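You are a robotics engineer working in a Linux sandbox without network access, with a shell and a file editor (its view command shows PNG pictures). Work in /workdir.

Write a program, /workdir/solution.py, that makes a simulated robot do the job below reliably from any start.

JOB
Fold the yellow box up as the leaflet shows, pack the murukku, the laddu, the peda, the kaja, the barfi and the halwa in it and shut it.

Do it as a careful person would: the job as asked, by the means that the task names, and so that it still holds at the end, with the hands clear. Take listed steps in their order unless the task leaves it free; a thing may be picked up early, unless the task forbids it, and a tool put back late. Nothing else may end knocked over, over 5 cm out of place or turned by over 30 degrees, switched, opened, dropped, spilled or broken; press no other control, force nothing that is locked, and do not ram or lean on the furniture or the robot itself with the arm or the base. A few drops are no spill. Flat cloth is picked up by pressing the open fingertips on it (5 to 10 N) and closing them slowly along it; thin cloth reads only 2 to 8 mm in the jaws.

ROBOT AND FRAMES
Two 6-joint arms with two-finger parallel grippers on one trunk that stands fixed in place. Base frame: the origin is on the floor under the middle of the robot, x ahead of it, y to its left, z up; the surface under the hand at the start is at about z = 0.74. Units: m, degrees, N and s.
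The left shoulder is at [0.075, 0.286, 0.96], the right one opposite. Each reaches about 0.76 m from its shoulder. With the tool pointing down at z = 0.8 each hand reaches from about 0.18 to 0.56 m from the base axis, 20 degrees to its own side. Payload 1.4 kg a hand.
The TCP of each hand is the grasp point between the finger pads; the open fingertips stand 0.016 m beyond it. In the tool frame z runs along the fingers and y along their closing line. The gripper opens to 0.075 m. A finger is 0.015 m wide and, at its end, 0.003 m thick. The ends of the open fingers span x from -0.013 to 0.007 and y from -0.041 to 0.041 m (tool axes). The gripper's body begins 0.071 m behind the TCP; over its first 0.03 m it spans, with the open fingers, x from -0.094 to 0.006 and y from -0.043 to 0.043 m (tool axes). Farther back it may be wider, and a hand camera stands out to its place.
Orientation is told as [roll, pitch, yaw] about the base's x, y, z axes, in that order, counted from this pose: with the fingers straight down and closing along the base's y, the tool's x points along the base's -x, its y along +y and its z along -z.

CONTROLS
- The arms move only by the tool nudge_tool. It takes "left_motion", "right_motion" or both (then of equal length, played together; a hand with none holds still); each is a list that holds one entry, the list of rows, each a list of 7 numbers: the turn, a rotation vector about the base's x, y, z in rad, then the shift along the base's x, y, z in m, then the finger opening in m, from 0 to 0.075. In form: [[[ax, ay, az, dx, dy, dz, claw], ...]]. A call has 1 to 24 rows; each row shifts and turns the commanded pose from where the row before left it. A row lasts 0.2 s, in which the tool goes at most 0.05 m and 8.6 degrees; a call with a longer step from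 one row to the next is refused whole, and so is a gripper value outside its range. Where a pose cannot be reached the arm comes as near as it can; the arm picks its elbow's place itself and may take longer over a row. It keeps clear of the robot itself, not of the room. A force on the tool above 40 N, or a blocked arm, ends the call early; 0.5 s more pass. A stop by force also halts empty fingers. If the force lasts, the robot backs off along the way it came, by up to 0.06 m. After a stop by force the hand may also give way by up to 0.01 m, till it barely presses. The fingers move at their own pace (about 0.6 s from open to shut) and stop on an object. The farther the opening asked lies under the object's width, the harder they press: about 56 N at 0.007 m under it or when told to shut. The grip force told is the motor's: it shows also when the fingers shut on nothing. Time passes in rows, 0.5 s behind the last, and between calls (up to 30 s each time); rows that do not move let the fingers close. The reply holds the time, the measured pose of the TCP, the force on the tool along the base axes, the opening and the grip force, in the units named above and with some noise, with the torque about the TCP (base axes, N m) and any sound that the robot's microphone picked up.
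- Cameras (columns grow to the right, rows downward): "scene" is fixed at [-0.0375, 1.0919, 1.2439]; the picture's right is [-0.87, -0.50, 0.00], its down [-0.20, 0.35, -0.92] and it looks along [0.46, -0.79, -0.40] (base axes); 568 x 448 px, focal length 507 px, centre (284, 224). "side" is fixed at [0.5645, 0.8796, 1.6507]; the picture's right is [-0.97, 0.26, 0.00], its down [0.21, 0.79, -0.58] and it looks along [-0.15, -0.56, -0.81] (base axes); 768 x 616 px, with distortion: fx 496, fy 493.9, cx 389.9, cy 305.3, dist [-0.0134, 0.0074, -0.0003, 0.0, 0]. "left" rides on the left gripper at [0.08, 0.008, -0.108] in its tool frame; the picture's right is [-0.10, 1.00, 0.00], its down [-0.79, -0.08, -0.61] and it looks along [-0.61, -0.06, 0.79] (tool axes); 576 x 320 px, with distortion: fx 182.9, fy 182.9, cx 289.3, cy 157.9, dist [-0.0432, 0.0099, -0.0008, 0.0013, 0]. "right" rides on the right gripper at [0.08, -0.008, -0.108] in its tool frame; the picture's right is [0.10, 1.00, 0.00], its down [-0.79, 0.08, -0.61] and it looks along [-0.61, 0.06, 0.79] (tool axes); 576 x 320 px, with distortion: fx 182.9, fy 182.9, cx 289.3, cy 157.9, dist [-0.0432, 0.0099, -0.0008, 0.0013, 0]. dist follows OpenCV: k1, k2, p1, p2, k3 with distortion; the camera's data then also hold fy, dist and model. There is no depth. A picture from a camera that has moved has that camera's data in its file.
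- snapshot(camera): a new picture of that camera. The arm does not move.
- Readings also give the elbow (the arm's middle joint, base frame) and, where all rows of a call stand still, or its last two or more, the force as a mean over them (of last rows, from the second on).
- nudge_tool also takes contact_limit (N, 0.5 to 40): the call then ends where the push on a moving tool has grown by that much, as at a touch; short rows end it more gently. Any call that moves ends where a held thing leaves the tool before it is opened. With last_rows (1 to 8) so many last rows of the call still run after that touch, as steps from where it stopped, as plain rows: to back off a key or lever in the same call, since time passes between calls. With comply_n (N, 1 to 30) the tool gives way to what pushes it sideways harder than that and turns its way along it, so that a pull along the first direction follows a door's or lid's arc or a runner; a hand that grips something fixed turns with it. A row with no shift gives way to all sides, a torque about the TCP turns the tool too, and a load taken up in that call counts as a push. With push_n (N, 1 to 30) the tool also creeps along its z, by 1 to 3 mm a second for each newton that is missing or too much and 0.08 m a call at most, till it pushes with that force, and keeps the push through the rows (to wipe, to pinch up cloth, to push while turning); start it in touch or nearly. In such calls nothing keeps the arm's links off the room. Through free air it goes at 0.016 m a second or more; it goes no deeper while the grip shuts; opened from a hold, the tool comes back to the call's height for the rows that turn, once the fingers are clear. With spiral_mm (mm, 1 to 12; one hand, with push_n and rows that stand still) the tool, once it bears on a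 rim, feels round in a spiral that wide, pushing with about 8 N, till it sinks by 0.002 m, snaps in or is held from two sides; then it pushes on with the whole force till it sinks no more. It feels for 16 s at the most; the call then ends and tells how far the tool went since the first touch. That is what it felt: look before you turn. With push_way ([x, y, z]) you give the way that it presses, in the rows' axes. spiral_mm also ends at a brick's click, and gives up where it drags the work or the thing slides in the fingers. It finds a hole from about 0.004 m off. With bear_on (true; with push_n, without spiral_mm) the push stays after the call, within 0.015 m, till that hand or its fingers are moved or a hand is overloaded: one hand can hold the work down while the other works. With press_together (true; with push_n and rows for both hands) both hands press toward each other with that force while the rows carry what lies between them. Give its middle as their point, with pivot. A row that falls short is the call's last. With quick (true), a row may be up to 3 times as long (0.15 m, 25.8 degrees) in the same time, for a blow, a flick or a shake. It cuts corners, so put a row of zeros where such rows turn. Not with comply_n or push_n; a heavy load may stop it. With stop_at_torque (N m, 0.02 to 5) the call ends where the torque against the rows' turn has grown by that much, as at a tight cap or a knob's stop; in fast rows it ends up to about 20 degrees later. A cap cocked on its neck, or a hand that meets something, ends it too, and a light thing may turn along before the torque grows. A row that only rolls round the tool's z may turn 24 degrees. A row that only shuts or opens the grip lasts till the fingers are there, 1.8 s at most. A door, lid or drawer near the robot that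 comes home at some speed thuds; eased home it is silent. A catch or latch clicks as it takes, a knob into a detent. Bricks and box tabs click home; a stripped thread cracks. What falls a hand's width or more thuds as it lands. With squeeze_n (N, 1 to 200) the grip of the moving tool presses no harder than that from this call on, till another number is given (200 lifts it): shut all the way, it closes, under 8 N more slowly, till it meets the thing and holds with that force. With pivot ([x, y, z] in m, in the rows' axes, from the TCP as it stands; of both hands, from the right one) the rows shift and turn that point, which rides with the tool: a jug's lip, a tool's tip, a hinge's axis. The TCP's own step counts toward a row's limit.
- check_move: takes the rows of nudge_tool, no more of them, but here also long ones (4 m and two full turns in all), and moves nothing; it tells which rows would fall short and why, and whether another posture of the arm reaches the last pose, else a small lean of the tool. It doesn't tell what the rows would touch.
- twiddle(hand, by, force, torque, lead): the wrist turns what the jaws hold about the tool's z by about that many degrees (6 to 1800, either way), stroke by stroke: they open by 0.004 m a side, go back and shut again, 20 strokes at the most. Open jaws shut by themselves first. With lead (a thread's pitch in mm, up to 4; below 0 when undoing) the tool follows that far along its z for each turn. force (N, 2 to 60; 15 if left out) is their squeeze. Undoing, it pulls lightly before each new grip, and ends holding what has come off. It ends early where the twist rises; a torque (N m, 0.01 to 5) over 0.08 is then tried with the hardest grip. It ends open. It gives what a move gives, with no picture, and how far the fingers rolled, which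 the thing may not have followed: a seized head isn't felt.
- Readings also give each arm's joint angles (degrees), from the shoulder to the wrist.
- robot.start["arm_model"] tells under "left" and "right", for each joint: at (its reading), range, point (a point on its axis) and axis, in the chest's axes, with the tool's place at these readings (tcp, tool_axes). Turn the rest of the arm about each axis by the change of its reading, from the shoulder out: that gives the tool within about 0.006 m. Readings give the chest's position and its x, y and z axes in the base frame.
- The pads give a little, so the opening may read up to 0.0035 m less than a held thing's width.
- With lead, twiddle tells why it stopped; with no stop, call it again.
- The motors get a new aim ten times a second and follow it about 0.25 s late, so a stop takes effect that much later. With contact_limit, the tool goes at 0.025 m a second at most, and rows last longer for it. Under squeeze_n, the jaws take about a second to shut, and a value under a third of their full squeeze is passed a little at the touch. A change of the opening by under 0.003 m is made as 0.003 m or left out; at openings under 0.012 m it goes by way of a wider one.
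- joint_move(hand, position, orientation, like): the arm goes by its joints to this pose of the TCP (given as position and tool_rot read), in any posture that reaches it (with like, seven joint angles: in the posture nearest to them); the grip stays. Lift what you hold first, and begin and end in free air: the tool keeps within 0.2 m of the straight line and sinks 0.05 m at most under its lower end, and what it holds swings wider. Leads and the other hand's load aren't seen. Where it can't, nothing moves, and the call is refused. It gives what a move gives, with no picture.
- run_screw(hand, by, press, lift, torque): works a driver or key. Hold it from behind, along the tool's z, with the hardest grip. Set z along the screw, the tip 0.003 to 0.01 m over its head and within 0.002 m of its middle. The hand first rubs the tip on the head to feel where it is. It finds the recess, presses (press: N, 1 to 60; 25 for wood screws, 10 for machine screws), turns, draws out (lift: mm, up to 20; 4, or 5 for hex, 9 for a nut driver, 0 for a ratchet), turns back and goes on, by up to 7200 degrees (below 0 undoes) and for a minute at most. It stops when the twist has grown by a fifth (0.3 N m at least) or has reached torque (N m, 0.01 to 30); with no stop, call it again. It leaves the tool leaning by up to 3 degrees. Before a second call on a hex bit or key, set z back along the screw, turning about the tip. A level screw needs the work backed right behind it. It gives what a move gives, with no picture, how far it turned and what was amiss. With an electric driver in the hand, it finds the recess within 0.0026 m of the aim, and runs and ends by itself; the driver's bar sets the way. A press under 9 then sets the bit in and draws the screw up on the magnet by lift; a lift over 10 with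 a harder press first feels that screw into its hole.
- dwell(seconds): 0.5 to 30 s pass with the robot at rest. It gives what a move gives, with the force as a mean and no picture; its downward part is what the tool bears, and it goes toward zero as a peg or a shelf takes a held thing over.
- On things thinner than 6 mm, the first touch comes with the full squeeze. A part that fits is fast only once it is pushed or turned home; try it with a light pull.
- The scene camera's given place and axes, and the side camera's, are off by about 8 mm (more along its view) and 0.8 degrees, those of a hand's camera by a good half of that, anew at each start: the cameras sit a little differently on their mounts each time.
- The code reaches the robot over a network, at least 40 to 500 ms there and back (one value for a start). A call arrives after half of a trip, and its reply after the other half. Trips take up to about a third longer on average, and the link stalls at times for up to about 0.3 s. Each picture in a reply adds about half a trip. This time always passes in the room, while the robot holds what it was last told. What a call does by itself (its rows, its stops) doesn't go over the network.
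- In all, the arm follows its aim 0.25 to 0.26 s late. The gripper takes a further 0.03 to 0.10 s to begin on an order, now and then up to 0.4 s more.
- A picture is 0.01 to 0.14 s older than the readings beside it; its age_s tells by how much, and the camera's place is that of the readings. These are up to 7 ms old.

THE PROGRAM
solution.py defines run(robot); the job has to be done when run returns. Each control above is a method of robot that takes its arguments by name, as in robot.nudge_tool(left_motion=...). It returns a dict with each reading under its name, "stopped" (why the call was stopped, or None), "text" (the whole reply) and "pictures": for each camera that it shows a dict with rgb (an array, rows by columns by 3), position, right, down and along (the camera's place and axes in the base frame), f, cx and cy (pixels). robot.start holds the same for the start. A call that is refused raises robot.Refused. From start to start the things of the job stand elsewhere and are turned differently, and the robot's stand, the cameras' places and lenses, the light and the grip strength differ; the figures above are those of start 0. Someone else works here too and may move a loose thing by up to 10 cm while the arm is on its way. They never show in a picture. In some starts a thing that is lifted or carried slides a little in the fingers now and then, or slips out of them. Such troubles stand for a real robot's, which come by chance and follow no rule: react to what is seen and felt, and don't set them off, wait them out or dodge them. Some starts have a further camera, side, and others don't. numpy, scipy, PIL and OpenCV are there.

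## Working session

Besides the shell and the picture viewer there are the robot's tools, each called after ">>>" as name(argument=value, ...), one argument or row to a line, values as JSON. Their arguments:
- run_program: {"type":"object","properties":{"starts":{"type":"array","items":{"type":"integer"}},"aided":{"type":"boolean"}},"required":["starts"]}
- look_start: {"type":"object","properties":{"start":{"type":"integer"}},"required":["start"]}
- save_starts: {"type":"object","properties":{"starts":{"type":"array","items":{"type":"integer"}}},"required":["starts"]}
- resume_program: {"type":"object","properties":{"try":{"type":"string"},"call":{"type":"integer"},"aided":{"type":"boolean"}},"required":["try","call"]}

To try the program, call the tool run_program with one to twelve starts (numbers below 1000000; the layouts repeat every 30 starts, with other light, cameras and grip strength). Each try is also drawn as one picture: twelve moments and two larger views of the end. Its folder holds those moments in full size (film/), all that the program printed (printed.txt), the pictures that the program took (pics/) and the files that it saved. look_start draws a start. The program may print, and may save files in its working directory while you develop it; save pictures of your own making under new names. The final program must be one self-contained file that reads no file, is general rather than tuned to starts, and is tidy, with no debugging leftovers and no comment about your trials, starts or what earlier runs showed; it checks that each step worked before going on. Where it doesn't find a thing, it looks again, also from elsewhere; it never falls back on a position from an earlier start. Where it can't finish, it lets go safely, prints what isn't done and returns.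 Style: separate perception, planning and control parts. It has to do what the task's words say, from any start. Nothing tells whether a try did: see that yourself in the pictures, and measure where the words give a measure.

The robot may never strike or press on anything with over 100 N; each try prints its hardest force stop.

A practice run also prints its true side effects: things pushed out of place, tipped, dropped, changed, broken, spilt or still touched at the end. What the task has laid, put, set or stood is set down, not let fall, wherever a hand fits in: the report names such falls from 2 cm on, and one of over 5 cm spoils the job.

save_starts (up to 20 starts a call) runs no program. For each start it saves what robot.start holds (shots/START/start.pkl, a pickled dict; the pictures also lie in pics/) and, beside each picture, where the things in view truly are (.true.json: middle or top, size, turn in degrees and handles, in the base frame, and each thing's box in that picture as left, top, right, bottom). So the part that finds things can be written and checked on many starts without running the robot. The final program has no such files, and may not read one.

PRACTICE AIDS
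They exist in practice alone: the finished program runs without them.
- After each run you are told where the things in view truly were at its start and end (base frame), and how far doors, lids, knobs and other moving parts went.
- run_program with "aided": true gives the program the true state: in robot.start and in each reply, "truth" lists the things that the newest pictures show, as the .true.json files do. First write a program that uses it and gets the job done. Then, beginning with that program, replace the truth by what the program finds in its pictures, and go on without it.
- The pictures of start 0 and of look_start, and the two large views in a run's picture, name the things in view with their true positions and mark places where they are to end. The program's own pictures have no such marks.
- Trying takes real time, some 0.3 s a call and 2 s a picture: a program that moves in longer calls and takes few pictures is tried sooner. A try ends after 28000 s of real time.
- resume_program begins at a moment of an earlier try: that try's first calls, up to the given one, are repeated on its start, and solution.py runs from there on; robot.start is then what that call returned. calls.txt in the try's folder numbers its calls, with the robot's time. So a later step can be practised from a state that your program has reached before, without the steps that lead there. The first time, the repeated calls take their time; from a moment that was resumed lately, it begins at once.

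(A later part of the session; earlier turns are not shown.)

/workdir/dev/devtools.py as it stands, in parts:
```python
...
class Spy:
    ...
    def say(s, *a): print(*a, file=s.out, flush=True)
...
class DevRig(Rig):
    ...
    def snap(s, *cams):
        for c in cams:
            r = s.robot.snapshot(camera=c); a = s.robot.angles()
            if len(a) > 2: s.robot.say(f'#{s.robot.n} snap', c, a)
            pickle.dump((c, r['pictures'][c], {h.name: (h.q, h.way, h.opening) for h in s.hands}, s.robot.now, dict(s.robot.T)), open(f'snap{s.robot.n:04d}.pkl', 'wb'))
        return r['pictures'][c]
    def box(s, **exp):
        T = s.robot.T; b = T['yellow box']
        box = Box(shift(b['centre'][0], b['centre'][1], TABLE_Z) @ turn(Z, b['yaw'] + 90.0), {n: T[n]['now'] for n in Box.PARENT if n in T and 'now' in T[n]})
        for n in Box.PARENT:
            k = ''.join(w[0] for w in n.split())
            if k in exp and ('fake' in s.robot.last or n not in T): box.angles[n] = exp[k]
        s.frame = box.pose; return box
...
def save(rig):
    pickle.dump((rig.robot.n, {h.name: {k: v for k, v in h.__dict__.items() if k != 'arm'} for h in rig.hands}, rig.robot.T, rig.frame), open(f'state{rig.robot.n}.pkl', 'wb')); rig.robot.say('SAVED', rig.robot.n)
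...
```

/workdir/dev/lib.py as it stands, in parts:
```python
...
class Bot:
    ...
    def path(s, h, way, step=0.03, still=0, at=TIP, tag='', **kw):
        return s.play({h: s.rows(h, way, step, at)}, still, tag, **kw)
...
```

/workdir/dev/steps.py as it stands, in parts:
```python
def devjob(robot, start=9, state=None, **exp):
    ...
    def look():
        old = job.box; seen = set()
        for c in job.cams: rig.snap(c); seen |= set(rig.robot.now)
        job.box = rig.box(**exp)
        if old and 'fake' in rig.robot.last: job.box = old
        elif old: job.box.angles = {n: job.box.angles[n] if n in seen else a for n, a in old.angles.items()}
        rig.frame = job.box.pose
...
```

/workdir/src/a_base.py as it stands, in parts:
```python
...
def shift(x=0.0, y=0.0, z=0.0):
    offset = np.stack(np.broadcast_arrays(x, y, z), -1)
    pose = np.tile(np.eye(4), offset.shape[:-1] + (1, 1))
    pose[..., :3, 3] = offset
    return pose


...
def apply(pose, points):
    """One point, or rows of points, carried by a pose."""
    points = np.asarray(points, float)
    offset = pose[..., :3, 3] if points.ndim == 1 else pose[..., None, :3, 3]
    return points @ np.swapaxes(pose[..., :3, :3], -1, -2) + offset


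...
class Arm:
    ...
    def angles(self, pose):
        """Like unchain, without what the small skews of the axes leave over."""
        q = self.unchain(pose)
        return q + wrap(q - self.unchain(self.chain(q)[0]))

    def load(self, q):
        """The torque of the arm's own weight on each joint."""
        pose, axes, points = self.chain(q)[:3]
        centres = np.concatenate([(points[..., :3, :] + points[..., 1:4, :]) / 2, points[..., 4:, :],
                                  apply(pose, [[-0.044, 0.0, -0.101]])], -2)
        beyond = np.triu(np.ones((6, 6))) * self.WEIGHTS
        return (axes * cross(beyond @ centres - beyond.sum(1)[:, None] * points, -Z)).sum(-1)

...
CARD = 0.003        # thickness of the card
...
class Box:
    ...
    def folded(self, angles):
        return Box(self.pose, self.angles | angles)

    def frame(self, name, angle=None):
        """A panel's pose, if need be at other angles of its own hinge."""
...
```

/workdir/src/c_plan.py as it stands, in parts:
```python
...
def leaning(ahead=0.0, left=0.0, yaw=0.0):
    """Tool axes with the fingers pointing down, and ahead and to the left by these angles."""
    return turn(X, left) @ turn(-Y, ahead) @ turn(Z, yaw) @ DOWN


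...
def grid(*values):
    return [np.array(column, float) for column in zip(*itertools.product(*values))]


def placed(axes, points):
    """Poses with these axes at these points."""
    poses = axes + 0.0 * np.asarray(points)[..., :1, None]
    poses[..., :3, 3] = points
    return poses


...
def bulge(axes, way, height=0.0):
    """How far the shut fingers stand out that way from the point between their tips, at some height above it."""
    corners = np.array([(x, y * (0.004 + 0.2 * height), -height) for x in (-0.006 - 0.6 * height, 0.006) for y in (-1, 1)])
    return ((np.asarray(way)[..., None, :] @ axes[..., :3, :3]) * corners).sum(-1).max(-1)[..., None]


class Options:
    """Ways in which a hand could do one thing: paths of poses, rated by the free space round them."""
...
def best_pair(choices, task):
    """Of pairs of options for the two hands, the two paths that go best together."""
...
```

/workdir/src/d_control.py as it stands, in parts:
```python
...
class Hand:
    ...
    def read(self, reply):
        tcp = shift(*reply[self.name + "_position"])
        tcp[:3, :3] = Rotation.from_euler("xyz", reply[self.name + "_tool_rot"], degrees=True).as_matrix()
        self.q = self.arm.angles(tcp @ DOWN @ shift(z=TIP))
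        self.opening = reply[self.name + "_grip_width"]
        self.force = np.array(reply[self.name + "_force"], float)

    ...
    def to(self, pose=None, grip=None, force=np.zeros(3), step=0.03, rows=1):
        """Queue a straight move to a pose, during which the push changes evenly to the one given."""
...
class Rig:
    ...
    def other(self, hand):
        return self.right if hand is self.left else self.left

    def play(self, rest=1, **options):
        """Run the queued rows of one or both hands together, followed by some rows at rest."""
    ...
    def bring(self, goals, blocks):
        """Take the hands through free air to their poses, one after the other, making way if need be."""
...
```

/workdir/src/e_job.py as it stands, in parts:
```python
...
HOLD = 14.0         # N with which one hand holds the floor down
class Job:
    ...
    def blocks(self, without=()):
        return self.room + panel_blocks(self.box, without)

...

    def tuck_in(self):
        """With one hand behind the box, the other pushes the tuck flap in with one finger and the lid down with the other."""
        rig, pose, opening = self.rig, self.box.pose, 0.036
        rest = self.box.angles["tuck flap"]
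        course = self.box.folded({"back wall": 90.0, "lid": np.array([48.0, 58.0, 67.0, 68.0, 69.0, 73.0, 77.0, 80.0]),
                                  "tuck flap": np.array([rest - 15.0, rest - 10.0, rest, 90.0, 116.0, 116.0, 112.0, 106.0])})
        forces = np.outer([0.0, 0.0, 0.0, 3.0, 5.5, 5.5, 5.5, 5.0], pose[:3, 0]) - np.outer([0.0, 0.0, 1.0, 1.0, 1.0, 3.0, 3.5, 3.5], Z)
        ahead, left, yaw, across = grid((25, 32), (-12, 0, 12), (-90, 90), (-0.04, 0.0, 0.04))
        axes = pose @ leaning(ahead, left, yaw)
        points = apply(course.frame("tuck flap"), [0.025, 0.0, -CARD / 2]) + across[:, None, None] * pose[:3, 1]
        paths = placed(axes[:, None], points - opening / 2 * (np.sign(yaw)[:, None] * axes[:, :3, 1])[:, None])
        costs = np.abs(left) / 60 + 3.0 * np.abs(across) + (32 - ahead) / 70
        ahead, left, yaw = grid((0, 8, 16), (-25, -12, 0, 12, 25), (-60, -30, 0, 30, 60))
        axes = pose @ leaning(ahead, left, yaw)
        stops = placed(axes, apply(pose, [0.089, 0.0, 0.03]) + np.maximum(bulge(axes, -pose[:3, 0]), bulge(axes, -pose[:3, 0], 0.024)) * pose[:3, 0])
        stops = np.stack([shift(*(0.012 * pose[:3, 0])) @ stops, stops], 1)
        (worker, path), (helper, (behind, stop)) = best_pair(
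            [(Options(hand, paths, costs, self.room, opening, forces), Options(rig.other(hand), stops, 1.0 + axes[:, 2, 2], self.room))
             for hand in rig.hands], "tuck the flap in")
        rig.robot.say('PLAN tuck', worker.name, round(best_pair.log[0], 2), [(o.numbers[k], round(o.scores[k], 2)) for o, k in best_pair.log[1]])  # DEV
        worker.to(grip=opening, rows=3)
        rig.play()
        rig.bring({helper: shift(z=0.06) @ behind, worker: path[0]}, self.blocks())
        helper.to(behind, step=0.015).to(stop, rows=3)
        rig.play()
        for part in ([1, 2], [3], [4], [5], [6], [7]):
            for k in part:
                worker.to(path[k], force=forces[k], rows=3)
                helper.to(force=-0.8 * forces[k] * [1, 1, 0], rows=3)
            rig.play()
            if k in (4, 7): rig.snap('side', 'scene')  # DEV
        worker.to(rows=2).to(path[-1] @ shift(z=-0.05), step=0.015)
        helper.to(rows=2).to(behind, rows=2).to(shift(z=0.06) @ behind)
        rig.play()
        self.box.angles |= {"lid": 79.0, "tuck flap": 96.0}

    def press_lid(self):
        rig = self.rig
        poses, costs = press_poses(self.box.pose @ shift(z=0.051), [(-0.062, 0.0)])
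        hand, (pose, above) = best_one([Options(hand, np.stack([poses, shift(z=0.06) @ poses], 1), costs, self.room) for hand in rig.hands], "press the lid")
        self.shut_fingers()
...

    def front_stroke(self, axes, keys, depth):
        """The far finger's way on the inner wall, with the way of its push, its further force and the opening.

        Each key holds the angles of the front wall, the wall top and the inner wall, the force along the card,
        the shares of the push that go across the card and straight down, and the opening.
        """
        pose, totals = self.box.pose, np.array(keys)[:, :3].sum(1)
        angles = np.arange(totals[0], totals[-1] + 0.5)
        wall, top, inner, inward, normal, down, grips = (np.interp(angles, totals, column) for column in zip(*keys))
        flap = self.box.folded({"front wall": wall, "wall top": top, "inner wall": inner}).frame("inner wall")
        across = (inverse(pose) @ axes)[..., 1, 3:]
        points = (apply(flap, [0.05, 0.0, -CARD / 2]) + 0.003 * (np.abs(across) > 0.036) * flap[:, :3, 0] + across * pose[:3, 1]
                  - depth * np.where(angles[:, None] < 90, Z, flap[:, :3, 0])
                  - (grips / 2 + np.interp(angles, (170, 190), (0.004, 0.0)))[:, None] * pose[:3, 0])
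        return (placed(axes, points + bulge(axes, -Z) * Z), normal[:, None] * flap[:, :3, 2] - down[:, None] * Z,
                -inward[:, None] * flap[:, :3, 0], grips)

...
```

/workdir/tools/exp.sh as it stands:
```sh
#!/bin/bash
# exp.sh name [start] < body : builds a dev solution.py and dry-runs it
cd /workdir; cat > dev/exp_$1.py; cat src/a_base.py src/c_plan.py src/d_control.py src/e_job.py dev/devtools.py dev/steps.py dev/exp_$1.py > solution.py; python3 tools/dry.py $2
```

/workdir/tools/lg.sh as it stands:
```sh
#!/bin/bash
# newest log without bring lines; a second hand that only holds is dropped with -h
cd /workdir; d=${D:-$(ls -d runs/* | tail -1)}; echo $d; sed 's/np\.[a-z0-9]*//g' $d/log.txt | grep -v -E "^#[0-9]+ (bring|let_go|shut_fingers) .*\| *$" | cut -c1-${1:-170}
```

```bash
cd /workdir
python3 - <<'E'
p='src/e_job.py'; s=open(p).read()
a=s.index("    def tuck_in(self):"); b=s.index("    def front_stroke(self")
s=s[:a]+'''    def tuck_in(self):
        """With one hand behind the box, the other pushes the tuck flap in with one finger and the lid down with the other."""
        rig, pose = self.rig, self.box.pose
        rest = self.box.angles["tuck flap"]
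        lid, tuck, grips, share, push, press = np.array([
            (48, rest - 15, 0.036, 1.0, 0.0, 0.0), (58, rest - 10, 0.036, 1.0, 0.0, 0.0), (67, rest, 0.036, 1.0, 0.0, 1.0),
            (68, 90, 0.036, 1.0, 2.5, 1.0), (69, 116, 0.036, 1.0, 4.5, 1.0), (73, 116, 0.036, 1.0, 4.0, 4.0), (77, 112, 0.036, 1.0, 3.0, 5.0),
            (80, 106, 0.036, 1.0, 2.0, 5.5), (82, 98, 0.058, 0.4, 0.0, 6.0), (90, 90, 0.06, 0.0, 0.0, 7.0)]).T
        course = self.box.folded({"back wall": 90.0, "lid": lid, "tuck flap": tuck})
        forces = np.outer(push, pose[:3, 0]) - np.outer(press, Z)
        ahead, left, yaw, across = grid((25, 32), (-12, 0, 12), (-90, 90), (-0.04, 0.0, 0.04))
        axes = pose @ leaning(np.outer(ahead, share), left[:, None], yaw[:, None])
        half = grips[:, None] / 2 * np.sign(yaw)[:, None, None] * axes[..., :3, 1]
        near, far = apply(course.frame("tuck flap"), [0.025, 0.0, -CARD / 2]), apply(course.frame("lid"), [0.135, 0.0, -CARD / 2])
        paths = placed(axes, np.where(share[:, None] == 1.0, near - half, far + half) + across[:, None, None] * pose[:3, 1])
        costs = np.abs(left) / 60 + 3.0 * np.abs(across) + (32 - ahead) / 70
        ahead, left, yaw = grid((0, 8, 16), (-25, -12, 0, 12, 25), (-60, -30, 0, 30, 60))
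        axes = pose @ leaning(ahead, left, yaw)
        stops = placed(axes, apply(pose, [0.089, 0.0, 0.03]) + np.maximum(bulge(axes, -pose[:3, 0]), bulge(axes, -pose[:3, 0], 0.024)) * pose[:3, 0])
        stops = np.stack([shift(*(0.012 * pose[:3, 0])) @ stops, stops], 1)
        (worker, path), (helper, (behind, stop)) = best_pair(
            [(Options(hand, paths, costs, self.room, grips, forces), Options(rig.other(hand), stops, 1.0 + axes[:, 2, 2], self.room))
             for hand in rig.hands], "tuck the flap in")
        rig.robot.say('PLAN tuck', worker.name, round(best_pair.log[0], 2), [(o.numbers[k], round(o.scores[k], 2)) for o, k in best_pair.log[1]])  # DEV
        worker.to(grip=grips[0], rows=3)
        rig.play()
        rig.bring({helper: shift(z=0.06) @ behind, worker: path[0]}, self.blocks())
        helper.to(behind, step=0.015).to(stop, rows=3)
        rig.play()
        for part in ([1, 2], [3], [4], [5], [6], [7], [8], [9]):
            for k in part:
                worker.to(path[k], grips[k], forces[k], rows=3)
                helper.to(force=-0.8 * forces[k] * [1, 1, 0], rows=3)
            rig.play(squeeze_n=45.0)
        for push in (10.0, HOLD):
            worker.to(force=-push * Z, rows=3)
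            rig.play()
        rig.snap('side', 'scene')  # DEV
        worker.to(rows=3).to(shift(z=0.06) @ path[-1], step=0.015)
        helper.to(rows=2).to(behind, rows=2).to(shift(z=0.06) @ behind)
        rig.play()
        self.box.angles |= {"lid": 90.0, "tuck flap": 90.0}

'''+s[b:]
open(p,'w').write(s)
E
tools/exp.sh 26 <<'E'
@guarded
def run(robot):
    job, rig = devjob(robot, state='047_start9/state397.pkl'); L, R = rig.hands; job.cams = ('side', 'scene', 'right', 'left')
    job.tuck_in(); job.look(); save(rig)
    if 'fake' not in rig.robot.last: rig.robot.dwell(seconds=20)
    job.look(); save(rig)
E
grep PLAN /tmp/dry/log.txt | sed 's/np\.[a-z0-9]*//g'
```

```text
calls 15
PLAN tuck left 2.81 [((25), (1.0)), ((20), (0.81))]
```

>>> resume_program(
  try="047_start9",
  call=397,
  aided=true,
)

```text
start 9: the program ran to its end; ended at 920 s after 26 calls; force stops 0; side effects: none; picture: runs/048_start9/film.png
truly, at the start (base frame, m): yellow box middle [0.363, 0.128, 0.741], turned -82.0 degrees; murukku middle [0.351, -0.092, 0.753], turned -106.0 degrees; yellow box inside top [0.364, 0.128, 0.743], turned -82.0 degrees; laddu middle [0.349, -0.181, 0.761], turned -99.0 degrees; peda middle [0.437, -0.093, 0.753], turned -92.0 degrees; kaja middle [0.435, -0.183, 0.753], turned -85.0 degrees; barfi middle [0.523, -0.095, 0.753], turned -78.0 degrees; halwa middle [0.521, -0.185, 0.754], turned -71.0 degrees; yellow box right front ear middle [0.267, -0.008, 0.741], turned to -0.0 degrees (shut 90.0, open 0.0); yellow box front wall middle [0.251, 0.113, 0.741], turned to -0.0 degrees (shut 90.0, open 0.0); yellow box wall top middle [0.223, 0.109, 0.741], turned to -0.0 degrees (shut 90.0, open 0.0); yellow box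 inner wall middle [0.195, 0.105, 0.741], turned to -0.0 degrees (shut 90.0, open 0.0); yellow box right side middle [0.379, 0.006, 0.741], turned to 0.0 degrees (shut 90.0, open 0.0); pink tray middle [0.436, -0.138, 0.747], turned -91.0 degrees; dishcloth middle [0.356, -0.447, 0.759], its own corners [[0.314, -0.424, 0.741], [0.311, -0.503, 0.747], [0.453, -0.494, 0.742], [0.5, -0.372, 0.741]], 27% lying open; yellow box left front ear middle [0.235, 0.234, 0.741], turned to -0.0 degrees (shut 90.0, open 0.0)
truly, at the end (base frame, m): yellow box inside top [0.33, 0.141, 0.743], turned -89.0 degrees; yellow box wall top middle [0.245, 0.139, 0.793], turned to 80.4 degrees (shut 90.0, open 0.0); yellow box lid flap middle [0.253, 0.14, 0.777], turned to 88.8 degrees (shut 90.0, open 0.0); yellow box lid middle [0.335, 0.141, 0.796], turned to 90.5 degrees (shut 90.0, open 0.0); yellow box back wall middle [0.416, 0.142, 0.767], turned to 87.3 degrees (shut 90.0, open 0.0); yellow box inner wall middle [0.248, 0.14, 0.769], turned to 98.6 degrees (shut 90.0, open 0.0); yellow box front wall middle [0.241, 0.139, 0.767], turned to 89.5 degrees (shut 90.0, open 0.0); yellow box left back ear middle [0.411, 0.21, 0.767], turned to 89.5 degrees (shut 90.0, open 0.0); yellow box left lid wing middle [0.33, 0.233, 0.776], turned to 88.1 degrees (shut 90.0, open 0.0); yellow box right lid wing middle [0.333, 0.048, 0.776], turned to 88.0 degrees (shut 90.0, open 0.0); yellow box left side middle [0.327, 0.237, 0.767], turned to 90.6 degrees (shut 90.0, open 0.0); yellow box right side middle [0.33, 0.044, 0.767], turned to 90.0 degrees (shut 90.0, open 0.0); pink tray middle [0.436, -0.138, 0.747], turned -91.0 degrees
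truly, parts that move: yellow box right front ear turns from 90 (shut) to 0 (open) degrees: -0 at the start, -0 to -0 on the way, -0 at the end; yellow box front wall turns from 90 (shut) to 0 (open) degrees: -0 at the start, -0 to 89.6 on the way, 89.5 at the end; yellow box wall top turns from 90 (shut) to 0 (open) degrees: -0 at the start, -0 to 80.4 on the way, 80.4 at the end; yellow box inner wall turns from 90 (shut) to 0 (open) degrees: -0 at the start, -0 to 99.9 on the way, 98.6 at the end; yellow box right side turns from 90 (shut) to 0 (open) degrees: 0 at the start, 0 to 91.5 on the way, 90 at the end; yellow box left front ear turns from 90 (shut) to 0 (open) degrees: -0 at the start, -0 to -0 on the way, -0 at the end; yellow box right back ear turns from 90 (shut) to 0 (open) degrees: 96.2 at the start, 89.4 to 96.2 on the way, 89.4 at the end; yellow box left side turns from 90 (shut) to 0 (open) degrees: 91.5 at the start, 90.6 to 91.5 on the way, 90.6 at the end
```

```bash
cd /workdir && tools/lg.sh 190; tools/mont.py last side scene right left -c 4 -w 420 -s=-4:
```

```text
runs/048_start9
PLAN tuck left 2.81 [((25), (1.0)), ((20), (0.81))]
#398 tuck_in l -19,119,116 e 2,1,0 1d F -1,-1,-0 g36 | 346,142,0 y0 t0 lbe=90 ls=92 lw=90 l=69 rbe=96 rs=92 rw=90 tf=64 
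#399 bring r 112,-0,90 e -1,3,4 1d F -4,-4,1 g0 | bw=90 
#400 bring l -45,0,170 e 2,-0,-2 0d F 0,-1,0 g36 | wt=79 
#401 tuck_in r 100,-0,30 e 4,-4,-4 1d F 4,3,-2 g0 |  
#402 tuck_in l -69,0,111 e -2,2,-3 1d F 1,-0,1 g36 r 100,-0,30 e 4,-4,-4 1d F 5,3,-1 g0 | fw=90 iw=100 
#403 tuck_in l -61,0,101 e 1,-1,-0 1d F -3,-0,3 g37 r 100,-0,30 e -2,-2,-5 2d F 3,2,0 g0 | 347,142,0 y0 t0 tf=84 
#404 tuck_in l -51,0,96 e 1,-1,-0 1d F -6,0,4 g37 r 100,-0,30 e -3,-1,-5 1d F 4,-1,1 g0 | tf=116 
#405 tuck_in l -53,0,85 e 2,-1,-3 1d F -2,0,2 g36 r 100,-0,30 e -5,-1,-4 2d F 2,-2,0 g0 | 345,142,0 y0 t0 l=72 tf=118 
#406 tuck_in l -56,0,74 e 2,-2,-3 1d F 0,1,4 g35/4N r 100,-0,30 e -6,-0,-4 2d F -0,0,-1 g0 | l=77 tf=120 
#407 tuck_in l -59,0,65 e 4,-2,-3 1d F 1,0,4 g34/3N r 100,-0,30 e -7,-0,-5 2d F -0,-0,-0 g0 | l=81 tf=118 
#408 tuck_in l -75,0,66 e 9,-5,-2 2d F 1,1,2 g59 r 100,-0,30 e 2,1,-0 1d F 0,1,-2 g0 | 328,141,0 y1 t0 bw=88 l=82 tf=94 
#409 tuck_in l -78,0,54 e 12,-5,3 3d F -0,0,7 g61 r 100,-0,30 e 3,1,0 1d F 0,1,-0 g0 | bw=87 l=90 rbe=89 tf=89 
#410 tuck_in l -78,0,54 e 12,-4,2 3d F 0,0,12 g61 |  
#411 tuck_in l -78,0,54 e 11,-4,2 3d F 2,-1,16 g61 | iw=99 wt=80 
#413 snap scene | ls=91 lw=88 rs=90 rw=88
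#414 tuck_in l -78,0,114 e 3,3,-2 1d F 0,1,-1 g61 r 112,-0,90 e 1,4,7 1d F -1,-1,-1 g0 |  
SAVED 418
SAVED 423
/workdir/runs/048_start9 4
```

View /workdir/view/a.png

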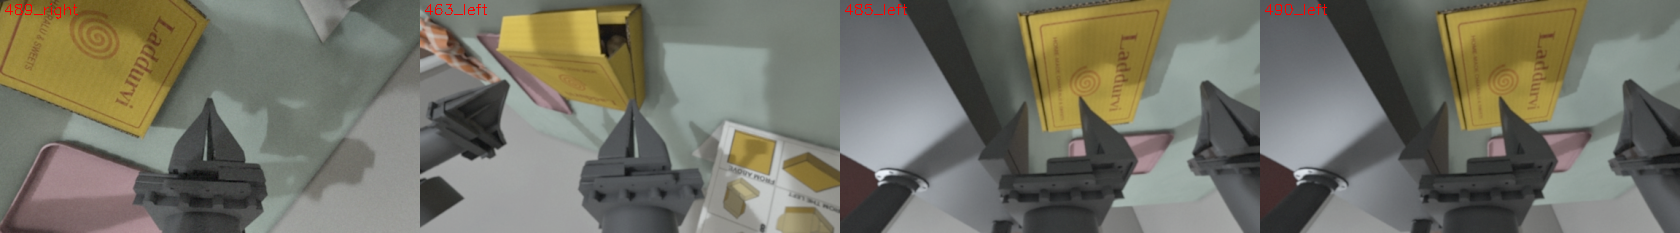

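```bash
cd /workdir
mkdir -p old/phys && cp src/*.py dev/devtools.py dev/steps.py old/phys/; cat dev/pnp.py dev/offcal.py tools/rect.py; sed -n 1,200p dev/exp_cal.py | tail -32
```

```text
import sys; sys.path.insert(0,'/workdir/dev'); sys.path.insert(0,'/workdir/tools')
from lib import *; import cv2; from rect import proj,truth
from scipy.ndimage import map_coordinates
half=[(-194.3,0),(-194.3,36),(-197.2,37),(-197.2,71),(-194.3,72),(-194.3,91.5),(-144.3,94.2),(-143,99.5),(-143,136),(-124,146.3),(-85,146.3),(-85,148),(85,148),(85,146.3),(123,146.3),(143,136),(143,99.5),(144.7,94),(151.5,108.5),(170,124.5),(193,135.3),(279,135.3),(295.4,93),(302,92),(302,87.7),(345,75.7),(345,0)]
poly=np.array(half+[(u,-v) for u,v in half[-2:0:-1]])/1000
pts=[];nrm=[]
for a,b in zip(poly,np.roll(poly,-1,0)):
    L=np.linalg.norm(b-a)
    if L<0.015: continue
    t=(b-a)/L
    for s in np.arange(0.003,L-0.002,0.003): pts.append(a+t*s); nrm.append([-t[1],t[0]])
pts=np.c_[pts,np.full(len(pts),0.003)]; nrm=np.c_[nrm,np.zeros(len(pts))]
def yel(rgb):
    f=cv2.GaussianBlur(rgb.astype(np.float32),(0,0),0.7); return (f[...,1]-f[...,2])/(f[...,1]+f[...,2]+8)
def gmask(p,R,t,g):
    m=np.zeros(p['rgb'].shape[:2],np.uint8)
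    parts=[[(x,y,z) for x in(0.006,-0.05) for y in(-.046,.046) for z in(-0.057,-0.12)]]
    for s in(-1,1): parts.append([(0.004,s*g/2,0.018),(-0.01,s*g/2,0.018),(0.006,s*(g/2+0.022),-0.06),(0.006,s*g/2,-0.06),(-0.09,s*g/2,-0.055),(-0.09,s*(g/2+0.02),-0.06)])
    for P in parts: cv2.fillConvexPoly(m,cv2.convexHull(proj(p,t+np.array(P)@R.T).astype(np.int32)),1)
    return cv2.dilate(m,np.ones((19,19),np.uint8))
def moved(p,x):
    Rd=Rot.from_rotvec(x[3:]).as_matrix(); q=dict(p); q['position']=p['position']+x[:3]
    for k in('right','down','along'): q[k]=Rd@p[k]
    return q
def pnp(p,m,W,N):
    Yl=yel(p['rgb']); x=np.zeros(6); H,Wd=Yl.shape
    lin=p['rgb'].astype(np.float32); D=lin[...,0]-lin[...,2]
    for rad in (30,25,20,14,10,6,4,3,3,3):
        q=moved(p,x); c=(W-q['position'])@q['along']; d=np.linalg.norm(W-q['position'],axis=1)
        a=proj(q,W); T=np.c_[N[:,1],-N[:,0],N[:,2]]; t=proj(q,W+T*1e-3)-a; t/=np.linalg.norm(t,axis=1)[:,None]; n=np.c_[-t[:,1],t[:,0]]
        n*=np.sign(((proj(q,W+N*1e-3)-a)*n).sum(1))[:,None]
        s=np.arange(-rad,rad+.1,0.5); L=a[:,None]+n[:,None]*s[None,:,None]-0.5
        pr=map_coordinates(Yl,[L[...,1],L[...,0]],order=1); bad=map_coordinates(m,[L[...,1],L[...,0]],order=0,cval=1)>0
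        gr=pr[:,:-4]-pr[:,4:]; gr[bad[:,:-4]|bad[:,4:]]=0
        k=gr.argmax(1); gm=gr.max(1); ok=(gm>0.12)&(c/d>0.45)&(k>0)&(k<gr.shape[1]-1)
        if rad<5:
            pr=map_coordinates(D,[L[...,1],L[...,0]],order=1); gr=pr[:,:-4]-pr[:,4:]; k=gr.argmax(1); gm=gr.max(1); ok&=~bad.any(1)&(k>0)&(k<gr.shape[1]-1)
        i=np.where(ok)[0]; g0,g1,g2=gr[i,k[i]-1],gm[i],gr[i,k[i]+1]; off=s[k[i]+2]+0.25*(g0-g2)/(g0-2*g1+g2-1e-9)
        Jm=np.stack([((proj(moved(p,x+e*1e-4),W[i])-a[i])*n[i]).sum(1)/1e-4 for e in np.eye(6)],1)
        pri=np.diag(1/np.array([.02]*3+[.1]*3)**2); dx=np.zeros(6); sg=max(0.5,rad/6)
        for it in range(8):
            w=1/(1+((off-Jm@dx)/sg/(3 if it<2 else 1))**2)/sg**2/4; A=Jm.T@(Jm*w[:,None])+pri; dx=np.linalg.solve(A,Jm.T@(w*off)-pri@x)
        x=x+dx
    pnp.obs=(i,a[i]+n[i]*off[:,None],n[i]); return x,len(i),np.median(np.abs(off-Jm@dx)),np.linalg.inv(A)
def boxpose(s):
    T=truth(s); c=np.array(T['yellow box']['centre']); M={'wall top':(-141.2,0),'inner wall':(-169.5,0),'right side':(0,-122.2),'right front ear':(-112.5,-122),'front wall':(-112.2,0),'left front ear':(-112.5,122),'right back ear':(111.6,-122.1),'left side':(0,122.2)}
    A=np.array([(0,0)]+[v for n,v in M.items() if 'yellow box '+n in T])/1000; Bp=np.array([c[:2]]+[T['yellow box '+n]['centre'][:2] for n in M if 'yellow box '+n in T])
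    za=A@[1,1j]; zb=Bp@[1,1j]; a=np.angle(np.vdot(za-za.mean(),zb-zb.mean())); o=zb.mean()-za.mean()*np.exp(1j*a)
    return rot(Z,np.degrees(a)),np.array([o.real,o.imag,0.74])
if __name__=='__main__':
  for run in sys.argv[1:]:
    st,D=pickle.load(open(f'/workdir/runs/{run}/cal.pkl','rb')); Rb,c=boxpose(int(run.split('start')[1])%30); out=[]
    u,v=np.meshgrid(np.arange(-0.21,0.36,0.0003),np.arange(0.16,-0.16,-0.0003)); G=np.stack([u,v,u*0+0.003],-1)@Rb.T+c; acc=0; ws=1e-9
    for h,r,p,_,_ in D:
        R=rpy2R(r[h+'_tool_rot']); t=np.array(r[h+'_position']); m=gmask(p,R,t,r[h+'_grip_width'])
        x,n,res,C=pnp(p,m,pts@Rb.T+c,nrm@Rb.T); out.append((h,r,{k:v for k,v in p.items() if k!='rgb'},x,n,res,C,pnp.obs))
        if 0:
            q=moved(p,x); mp=(proj(q,G)-0.5).astype(np.float32); d=G-q['position']; dist=np.linalg.norm(d,axis=-1)
            w=(cv2.remap(1-m,mp[...,0],mp[...,1],0)*((d@q['along'])/dist>0.5)*(d[...,2]/dist)**4/dist**4)[...,None]
            acc=acc+w*cv2.remap(p['rgb'],mp[...,0],mp[...,1],cv2.INTER_CUBIC); ws=ws+w
    pickle.dump(out,open(f'/workdir/runs/{run}/pnp.pkl','wb'))
exec(open('/workdir/old/a_base.py').read())
import pickle,sys; sys.path.insert(0,'/workdir/dev')
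from pnp import boxpose
from scipy.optimize import least_squares
for run,s in (('004_start0',0),('004_start9',9)):
    st,D=pickle.load(open(f'/workdir/runs/{run}/cal.pkl','rb')); O=pickle.load(open(f'/workdir/runs/{run}/pnp.pkl','rb')); errs={}
    for h in HANDS:
        m=ArmModel(st['arm_model'][h],np.array(st['chest position'])); obs=[]
        for hh,r,p,x,n_,res,C,_ in O:
            if hh!=h or res>0.3: continue
            R=tool_axes(r[h+'_tool_rot']); t=np.array(r[h+'_position']); q=m.solve_read(R,t,np.array(r[h+'_joint angles'])[m.JOINTS],-5)[0]
            obs.append((q,R,R.T@(p['position']-t),p['position'],x,np.linalg.cholesky(np.linalg.inv(C+np.diag([.0007]*3+[.003]*3)**2)).T))
        def f(z):
            e=m.ERROR_MEAN+z*m.ERROR_SPREAD; out=[z]
            for q,R,off,pos,x,W in obs:
                Rt,pt=m.true_pose(q,0,e); out.append(W@(np.r_[pt+Rt@(off+e[11:14])-pos,log_rot(Rt@exp_rot(e[14:])@R.T)]-x))
            return np.concatenate(out)
        sol=least_squares(f,np.zeros(17),loss='soft_l1',diff_step=1e-3,x_scale=1); errs[h]=m.ERROR_MEAN+sol.x*m.ERROR_SPREAD; print(s,h,sol.x.round(1),np.std(sol.fun).round(2))
    pickle.dump((errs,*boxpose(s)),open(f'/workdir/dev/cal{s}.pkl','wb'))
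import pickle,json,glob,numpy as np,cv2
def proj(p,P):
    R=np.array([p['right'],p['down'],p['along']]); c=(P-p['position'])@R.T
    x=c[...,0]/c[...,2]; y=c[...,1]/c[...,2]
    if 'dist' in p:
        k1,k2,p1,p2,k3=p['dist']; r2=x*x+y*y; g=1+k1*r2+k2*r2**2+k3*r2**3
        x,y=x*g+2*p1*x*y+p2*(r2+2*x*x), y*g+p1*(r2+2*y*y)+2*p2*x*y
    return np.stack([p['f']*x+p['cx'],p.get('fy',p['f'])*y+p['cy']],-1)
def truth(s):
    th={}
    for f in glob.glob(f'/workdir/shots/{s}/pics/*.true.json'):
        for t in json.load(open(f))['things']: th[t['name']]=t
    return th
def rect(s,cam,res=0.0005):
    p=pickle.load(open(f'/workdir/shots/{s}/start.pkl','rb'))['pictures'][cam]
    t=truth(s)['yellow box']; a=np.radians(t['yaw']+90); c=np.array(t['centre'])
    u,v=np.meshgrid(np.arange(-0.26,0.42,res),np.arange(0.19,-0.19,-res))
    P=np.stack([c[0]+u*np.cos(a)-v*np.sin(a),c[1]+u*np.sin(a)+v*np.cos(a),u*0+0.743],-1)
    m=proj(p,P).astype(np.float32)
    return cv2.remap(p['rgb'],m[...,0]-0.5,m[...,1]-0.5,cv2.INTER_CUBIC)
if __name__=='__main__':
    M=np.vstack([rect(13,'side'),rect(10,'side')])
    cv2.imwrite('/workdir/view/a.png',np.clip(M[:,:,::-1]*1.4,0,255))
        r = s.r.snapshot(camera=cam); s.note(r); s.say('snap', cam, s.angles())
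        return r['pictures'][cam]
    def boxframe(s):
        t = s.T['yellow box']; Rb = rot(Z, t['yaw'] + 90); c = np.array([*t['centre'][:2], 0.74])
        return Rb, (lambda u, v, z: c + Rb @ np.array([u, v, z]))
def run(robot):
    b = Bot(robot); Rb, B = b.boxframe()
    kin = {h: Kin(robot.start['arm_model'][h], np.array(robot.start['chest position'])) for h in HANDS}
    rng = np.random.default_rng(1); data = []
    park = {'left': [0.25, 0.42, 1.0], 'right': [0.28, -0.35, 0.98]}
    b.go('right', park['right'], R0)
    for h in HANDS:
        n = 0; base = kin[h].pt[0]; q = kin[h].at
        for k in range(3000):
            p = B(rng.uniform(-0.1, 0.2), rng.uniform(-0.2, 0.1), rng.uniform(0.05, 0.17))
            az = np.degrees(np.arctan2(*(p - base)[1::-1]))
            R = rot(Z, az) @ rot(Y, rng.uniform(-35, 20)) @ rot(X, rng.uniform(-35, 35)) @ rot(Z, rng.uniform(-100, 100)) @ R0
            cam = p + R @ [0.08, 0, -0.124]; d = R @ [-0.3, 0, 0.95]; hit = cam + d * (0.74 - cam[2]) / d[2]
            if cam[0] < 0.22 or p[0] < 0.27 or cam[2] < 0.88 or np.linalg.norm(hit - B(0.06, 0, 0)) > 0.12: continue
            ok = True; qq = q; rv = rotvec(R @ b.R[h].T); a0 = b.p[h] + b.R[h] @ TIP
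            for f in (0.2, 0.4, 0.6, 0.8, 1):
                Ri = Rot.from_rotvec(rv * f).as_matrix() @ b.R[h]
                qq, e = kin[h].ik(Ri, a0 + (p - a0) * f - Ri @ TIP, qq)
                if e > 1e-3: ok = False; break
            if not ok: continue
            q = qq; r = b.go(h, p, R, 0.075 if n % 2 else 0.0, still=3)
            if np.linalg.norm(b.pos(h) - b.p[h]) > 0.012: b.sync(h)
            data.append((h, {k: v for k, v in r.items() if k not in ('truth', 'text')}, b.snap(h), b.p[h].copy(), b.R[h].copy()))
            n += 1
            if n == 30: break
        b.go(h, b.tip(h) + [0, 0, 0.04]); b.go(h, park[h], R0); b.sync(h)
    pickle.dump((robot.start, data), open('cal.pkl', 'wb'))
```

```bash
cd /workdir && python3 - <<'E'
import cv2, numpy as np, pickle
ims=[]
for s in range(0,30,2):
    d=pickle.load(open(f'shots/{s}/start.pkl','rb')); ims.append(cv2.resize(d['pictures']['left']['rgb'][...,::-1],(320,178),interpolation=cv2.INTER_AREA))
cv2.imwrite('view/a.png',np.vstack([np.hstack(ims[i:i+5]) for i in (0,5,10)]))
print({k:(v if k!='rgb' else v.shape) for k,v in d['pictures']['left'].items()})
E
```

```text
{'position': array([0.2678, 0.1992, 1.0571]), 'right': array([0.103 , 0.9946, 0.0112]), 'down': array([ 0.7816, -0.0878,  0.6177]), 'along': array([ 0.6153, -0.0548, -0.7864]), 'f': 182.9, 'cx': 289.3, 'cy': 157.9, 'fy': 182.9, 'dist': array([-0.0432,  0.0099, -0.0008,  0.0013,  0.    ]), 'model': 'radial', 'age_s': 0.045, 'rgb': (320, 576, 3)}
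```

View /workdir/view/a.png

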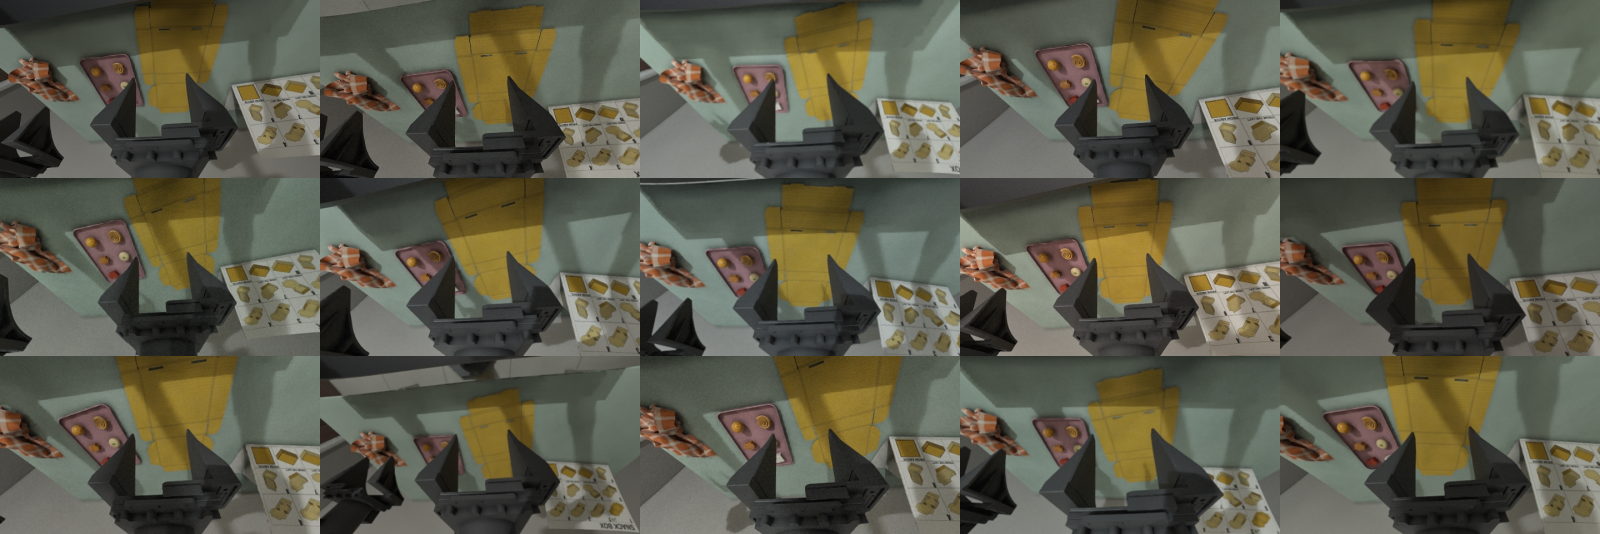

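```bash
cd /workdir && python3 - <<'E'
import glob,pickle,cv2,numpy as np
L=[]
for f in sorted(glob.glob('runs/*/snap*.pkl')):
    d=pickle.load(open(f,'rb'))
    if d[0] in ('left','right'): L.append(f)
print(len(L),' '.join(f[5:8]+':'+f[-7:-4] for f in L))
sel=['runs/046_start9/snap0282.pkl','runs/046_start9/snap0292.pkl','runs/046_start9/snap0322.pkl','runs/047_start9/snap0377.pkl','runs/047_start9/snap0376.pkl','runs/047_start9/snap0336.pkl']
ims=[cv2.resize(pickle.load(open(f,'rb'))[1]['rgb'][...,::-1],None,fx=1.25,fy=1.25,interpolation=cv2.INTER_CUBIC) for f in sel]
cv2.imwrite('view/a.png',np.vstack([np.hstack(ims[i:i+2]) for i in (0,2,4)]))
E
```

```text
101 010:004 010:007 010:009 010:012 010:015 010:017 011:002 011:009 011:011 011:014 011:017 012:002 012:010 012:018 012:024 012:030 012:033 013:002 013:010 013:018 013:024 013:030 013:033 014:002 014:010 014:014 014:020 014:026 014:029 015:002 015:016 015:026 015:036 015:047 015:050 016:071 016:082 016:089 016:113 020:150 026:201 027:201 028:204 029:316 031:202 032:215 033:223 033:227 034:228 034:233 036:240 036:255 036:256 037:240 037:252 037:253 038:251 038:252 040:270 040:285 040:286 041:270 041:286 041:291 041:294 041:297 041:300 041:304 042:294 042:304 042:311 042:317 042:322 043:339 043:340 046:282 046:283 046:291 046:292 046:302 046:303 046:311 046:317 046:322 046:323 046:341 046:342 047:327 047:336 047:344 047:352 047:360 047:368 047:376 047:377 047:396 047:397 048:417 048:418 048:422 048:423
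```

View /workdir/view/a.png

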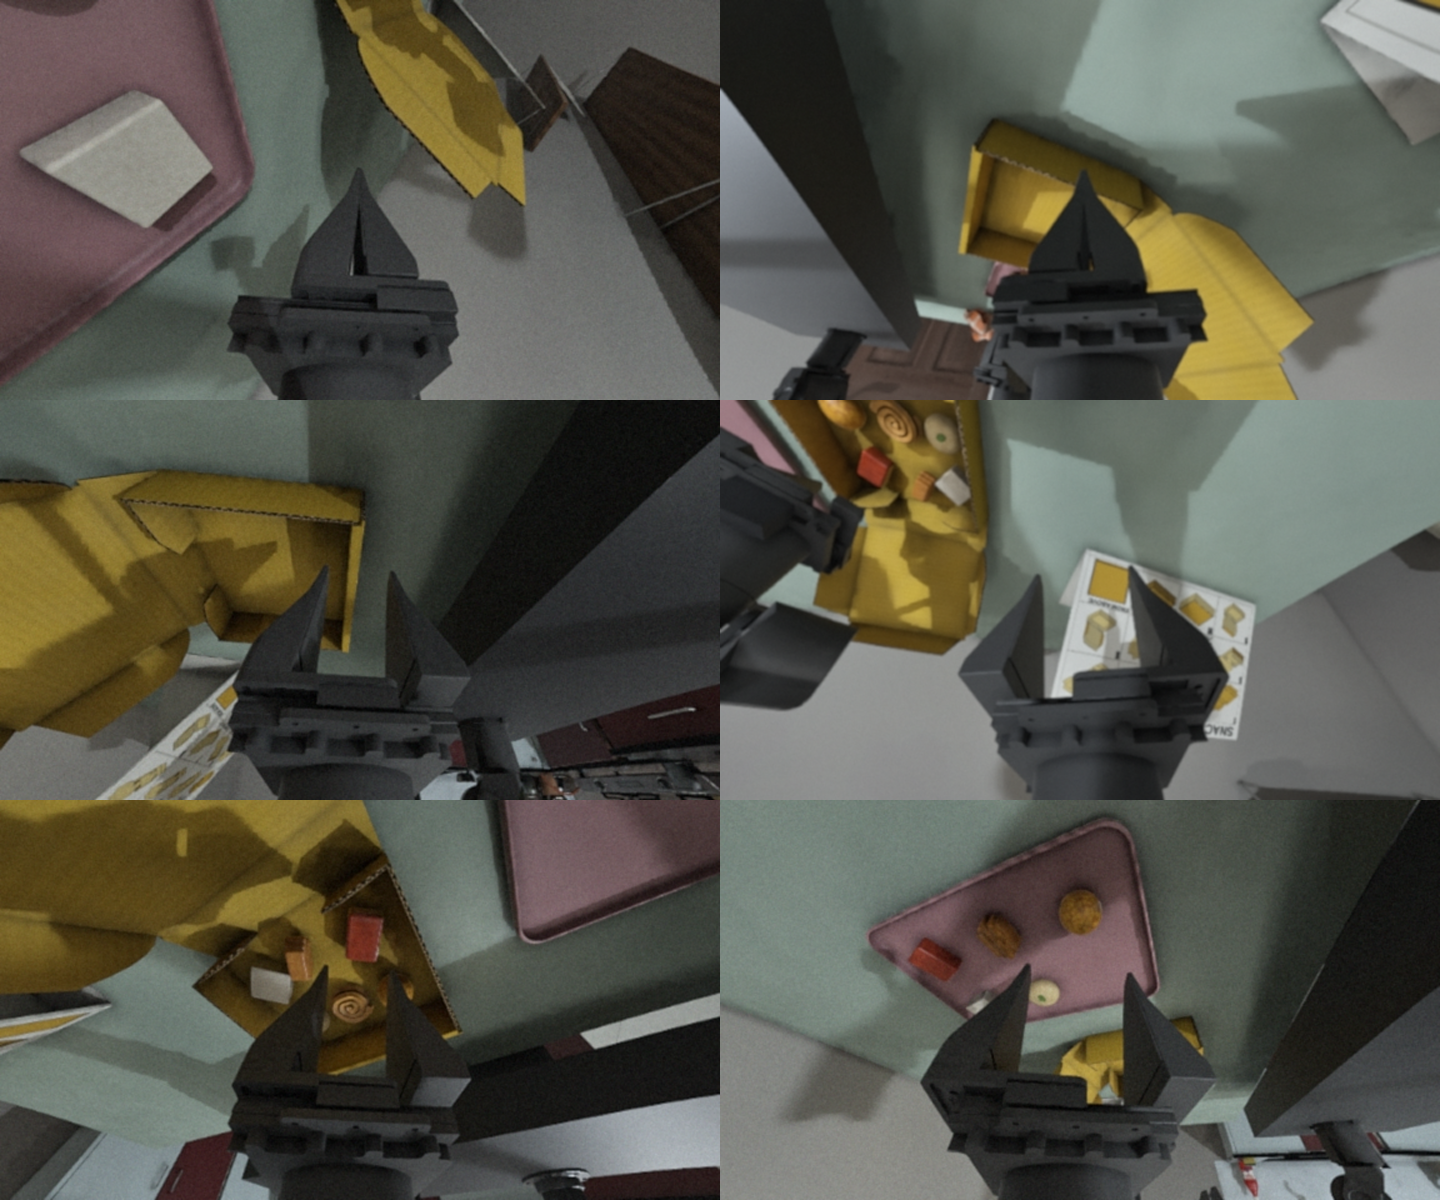

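```bash
cd /workdir && python3 - <<'E'
import glob,pickle,cv2,numpy as np
T=pickle.load(open('runs/047_start9/snap0377.pkl','rb'))[4]
for n in ('murukku','laddu','peda','kaja','barfi','halwa'): print({k:v for k,v in T[n].items() if k not in('box','size')})
sel=['runs/046_start9/snap0322.pkl','runs/047_start9/snap0377.pkl','runs/031_start9/snap0202.pkl','runs/016_start9/snap0113.pkl']
rows=[]
for f in sel:
    rgb=pickle.load(open(f,'rb'))[1]['rgb']; F=cv2.GaussianBlur(rgb.astype(np.float32),(0,0),0.8); R,G,B=F.transpose(2,0,1)
    y=(G-B)/(G+B+8); c=np.log(np.maximum(R-B,4)); k=cv2.getStructuringElement(cv2.MORPH_ELLIPSE,(9,9))
    bh=cv2.morphologyEx(c,cv2.MORPH_BLACKHAT,k)*(cv2.morphologyEx(y,cv2.MORPH_CLOSE,k)>0.3)
    g=lambda a:np.repeat(np.clip(a*255,0,255).astype(np.uint8)[...,None],3,2)
    rows.append(np.hstack([rgb[...,::-1],g(y/0.8),g(bh/0.8)]))
cv2.imwrite('view/a.png',np.vstack(rows))
E
```

```text
{'name': 'murukku', 'centre': [0.318, 0.143, 0.752], 'yaw': -83.0, 'tilt': 0, 'foot_top_z': [0.743, 0.76]}
{'name': 'laddu', 'centre': [0.316, 0.09, 0.76], 'yaw': -65.0, 'tilt': 0, 'foot_top_z': [0.743, 0.777]}
{'name': 'peda', 'centre': [0.319, 0.197, 0.752], 'yaw': -59.0, 'tilt': 0, 'foot_top_z': [0.743, 0.761]}
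{'name': 'kaja', 'centre': [0.394, 0.155, 0.757], 'yaw': -28.0, 'tilt': 90, 'foot_top_z': [0.743, 0.772]}
{'name': 'barfi', 'centre': [0.384, 0.201, 0.752], 'yaw': -45.0, 'tilt': 0, 'foot_top_z': [0.743, 0.761]}
{'name': 'halwa', 'centre': [0.384, 0.091, 0.753], 'yaw': -35.0, 'tilt': 0, 'foot_top_z': [0.743, 0.763]}
```

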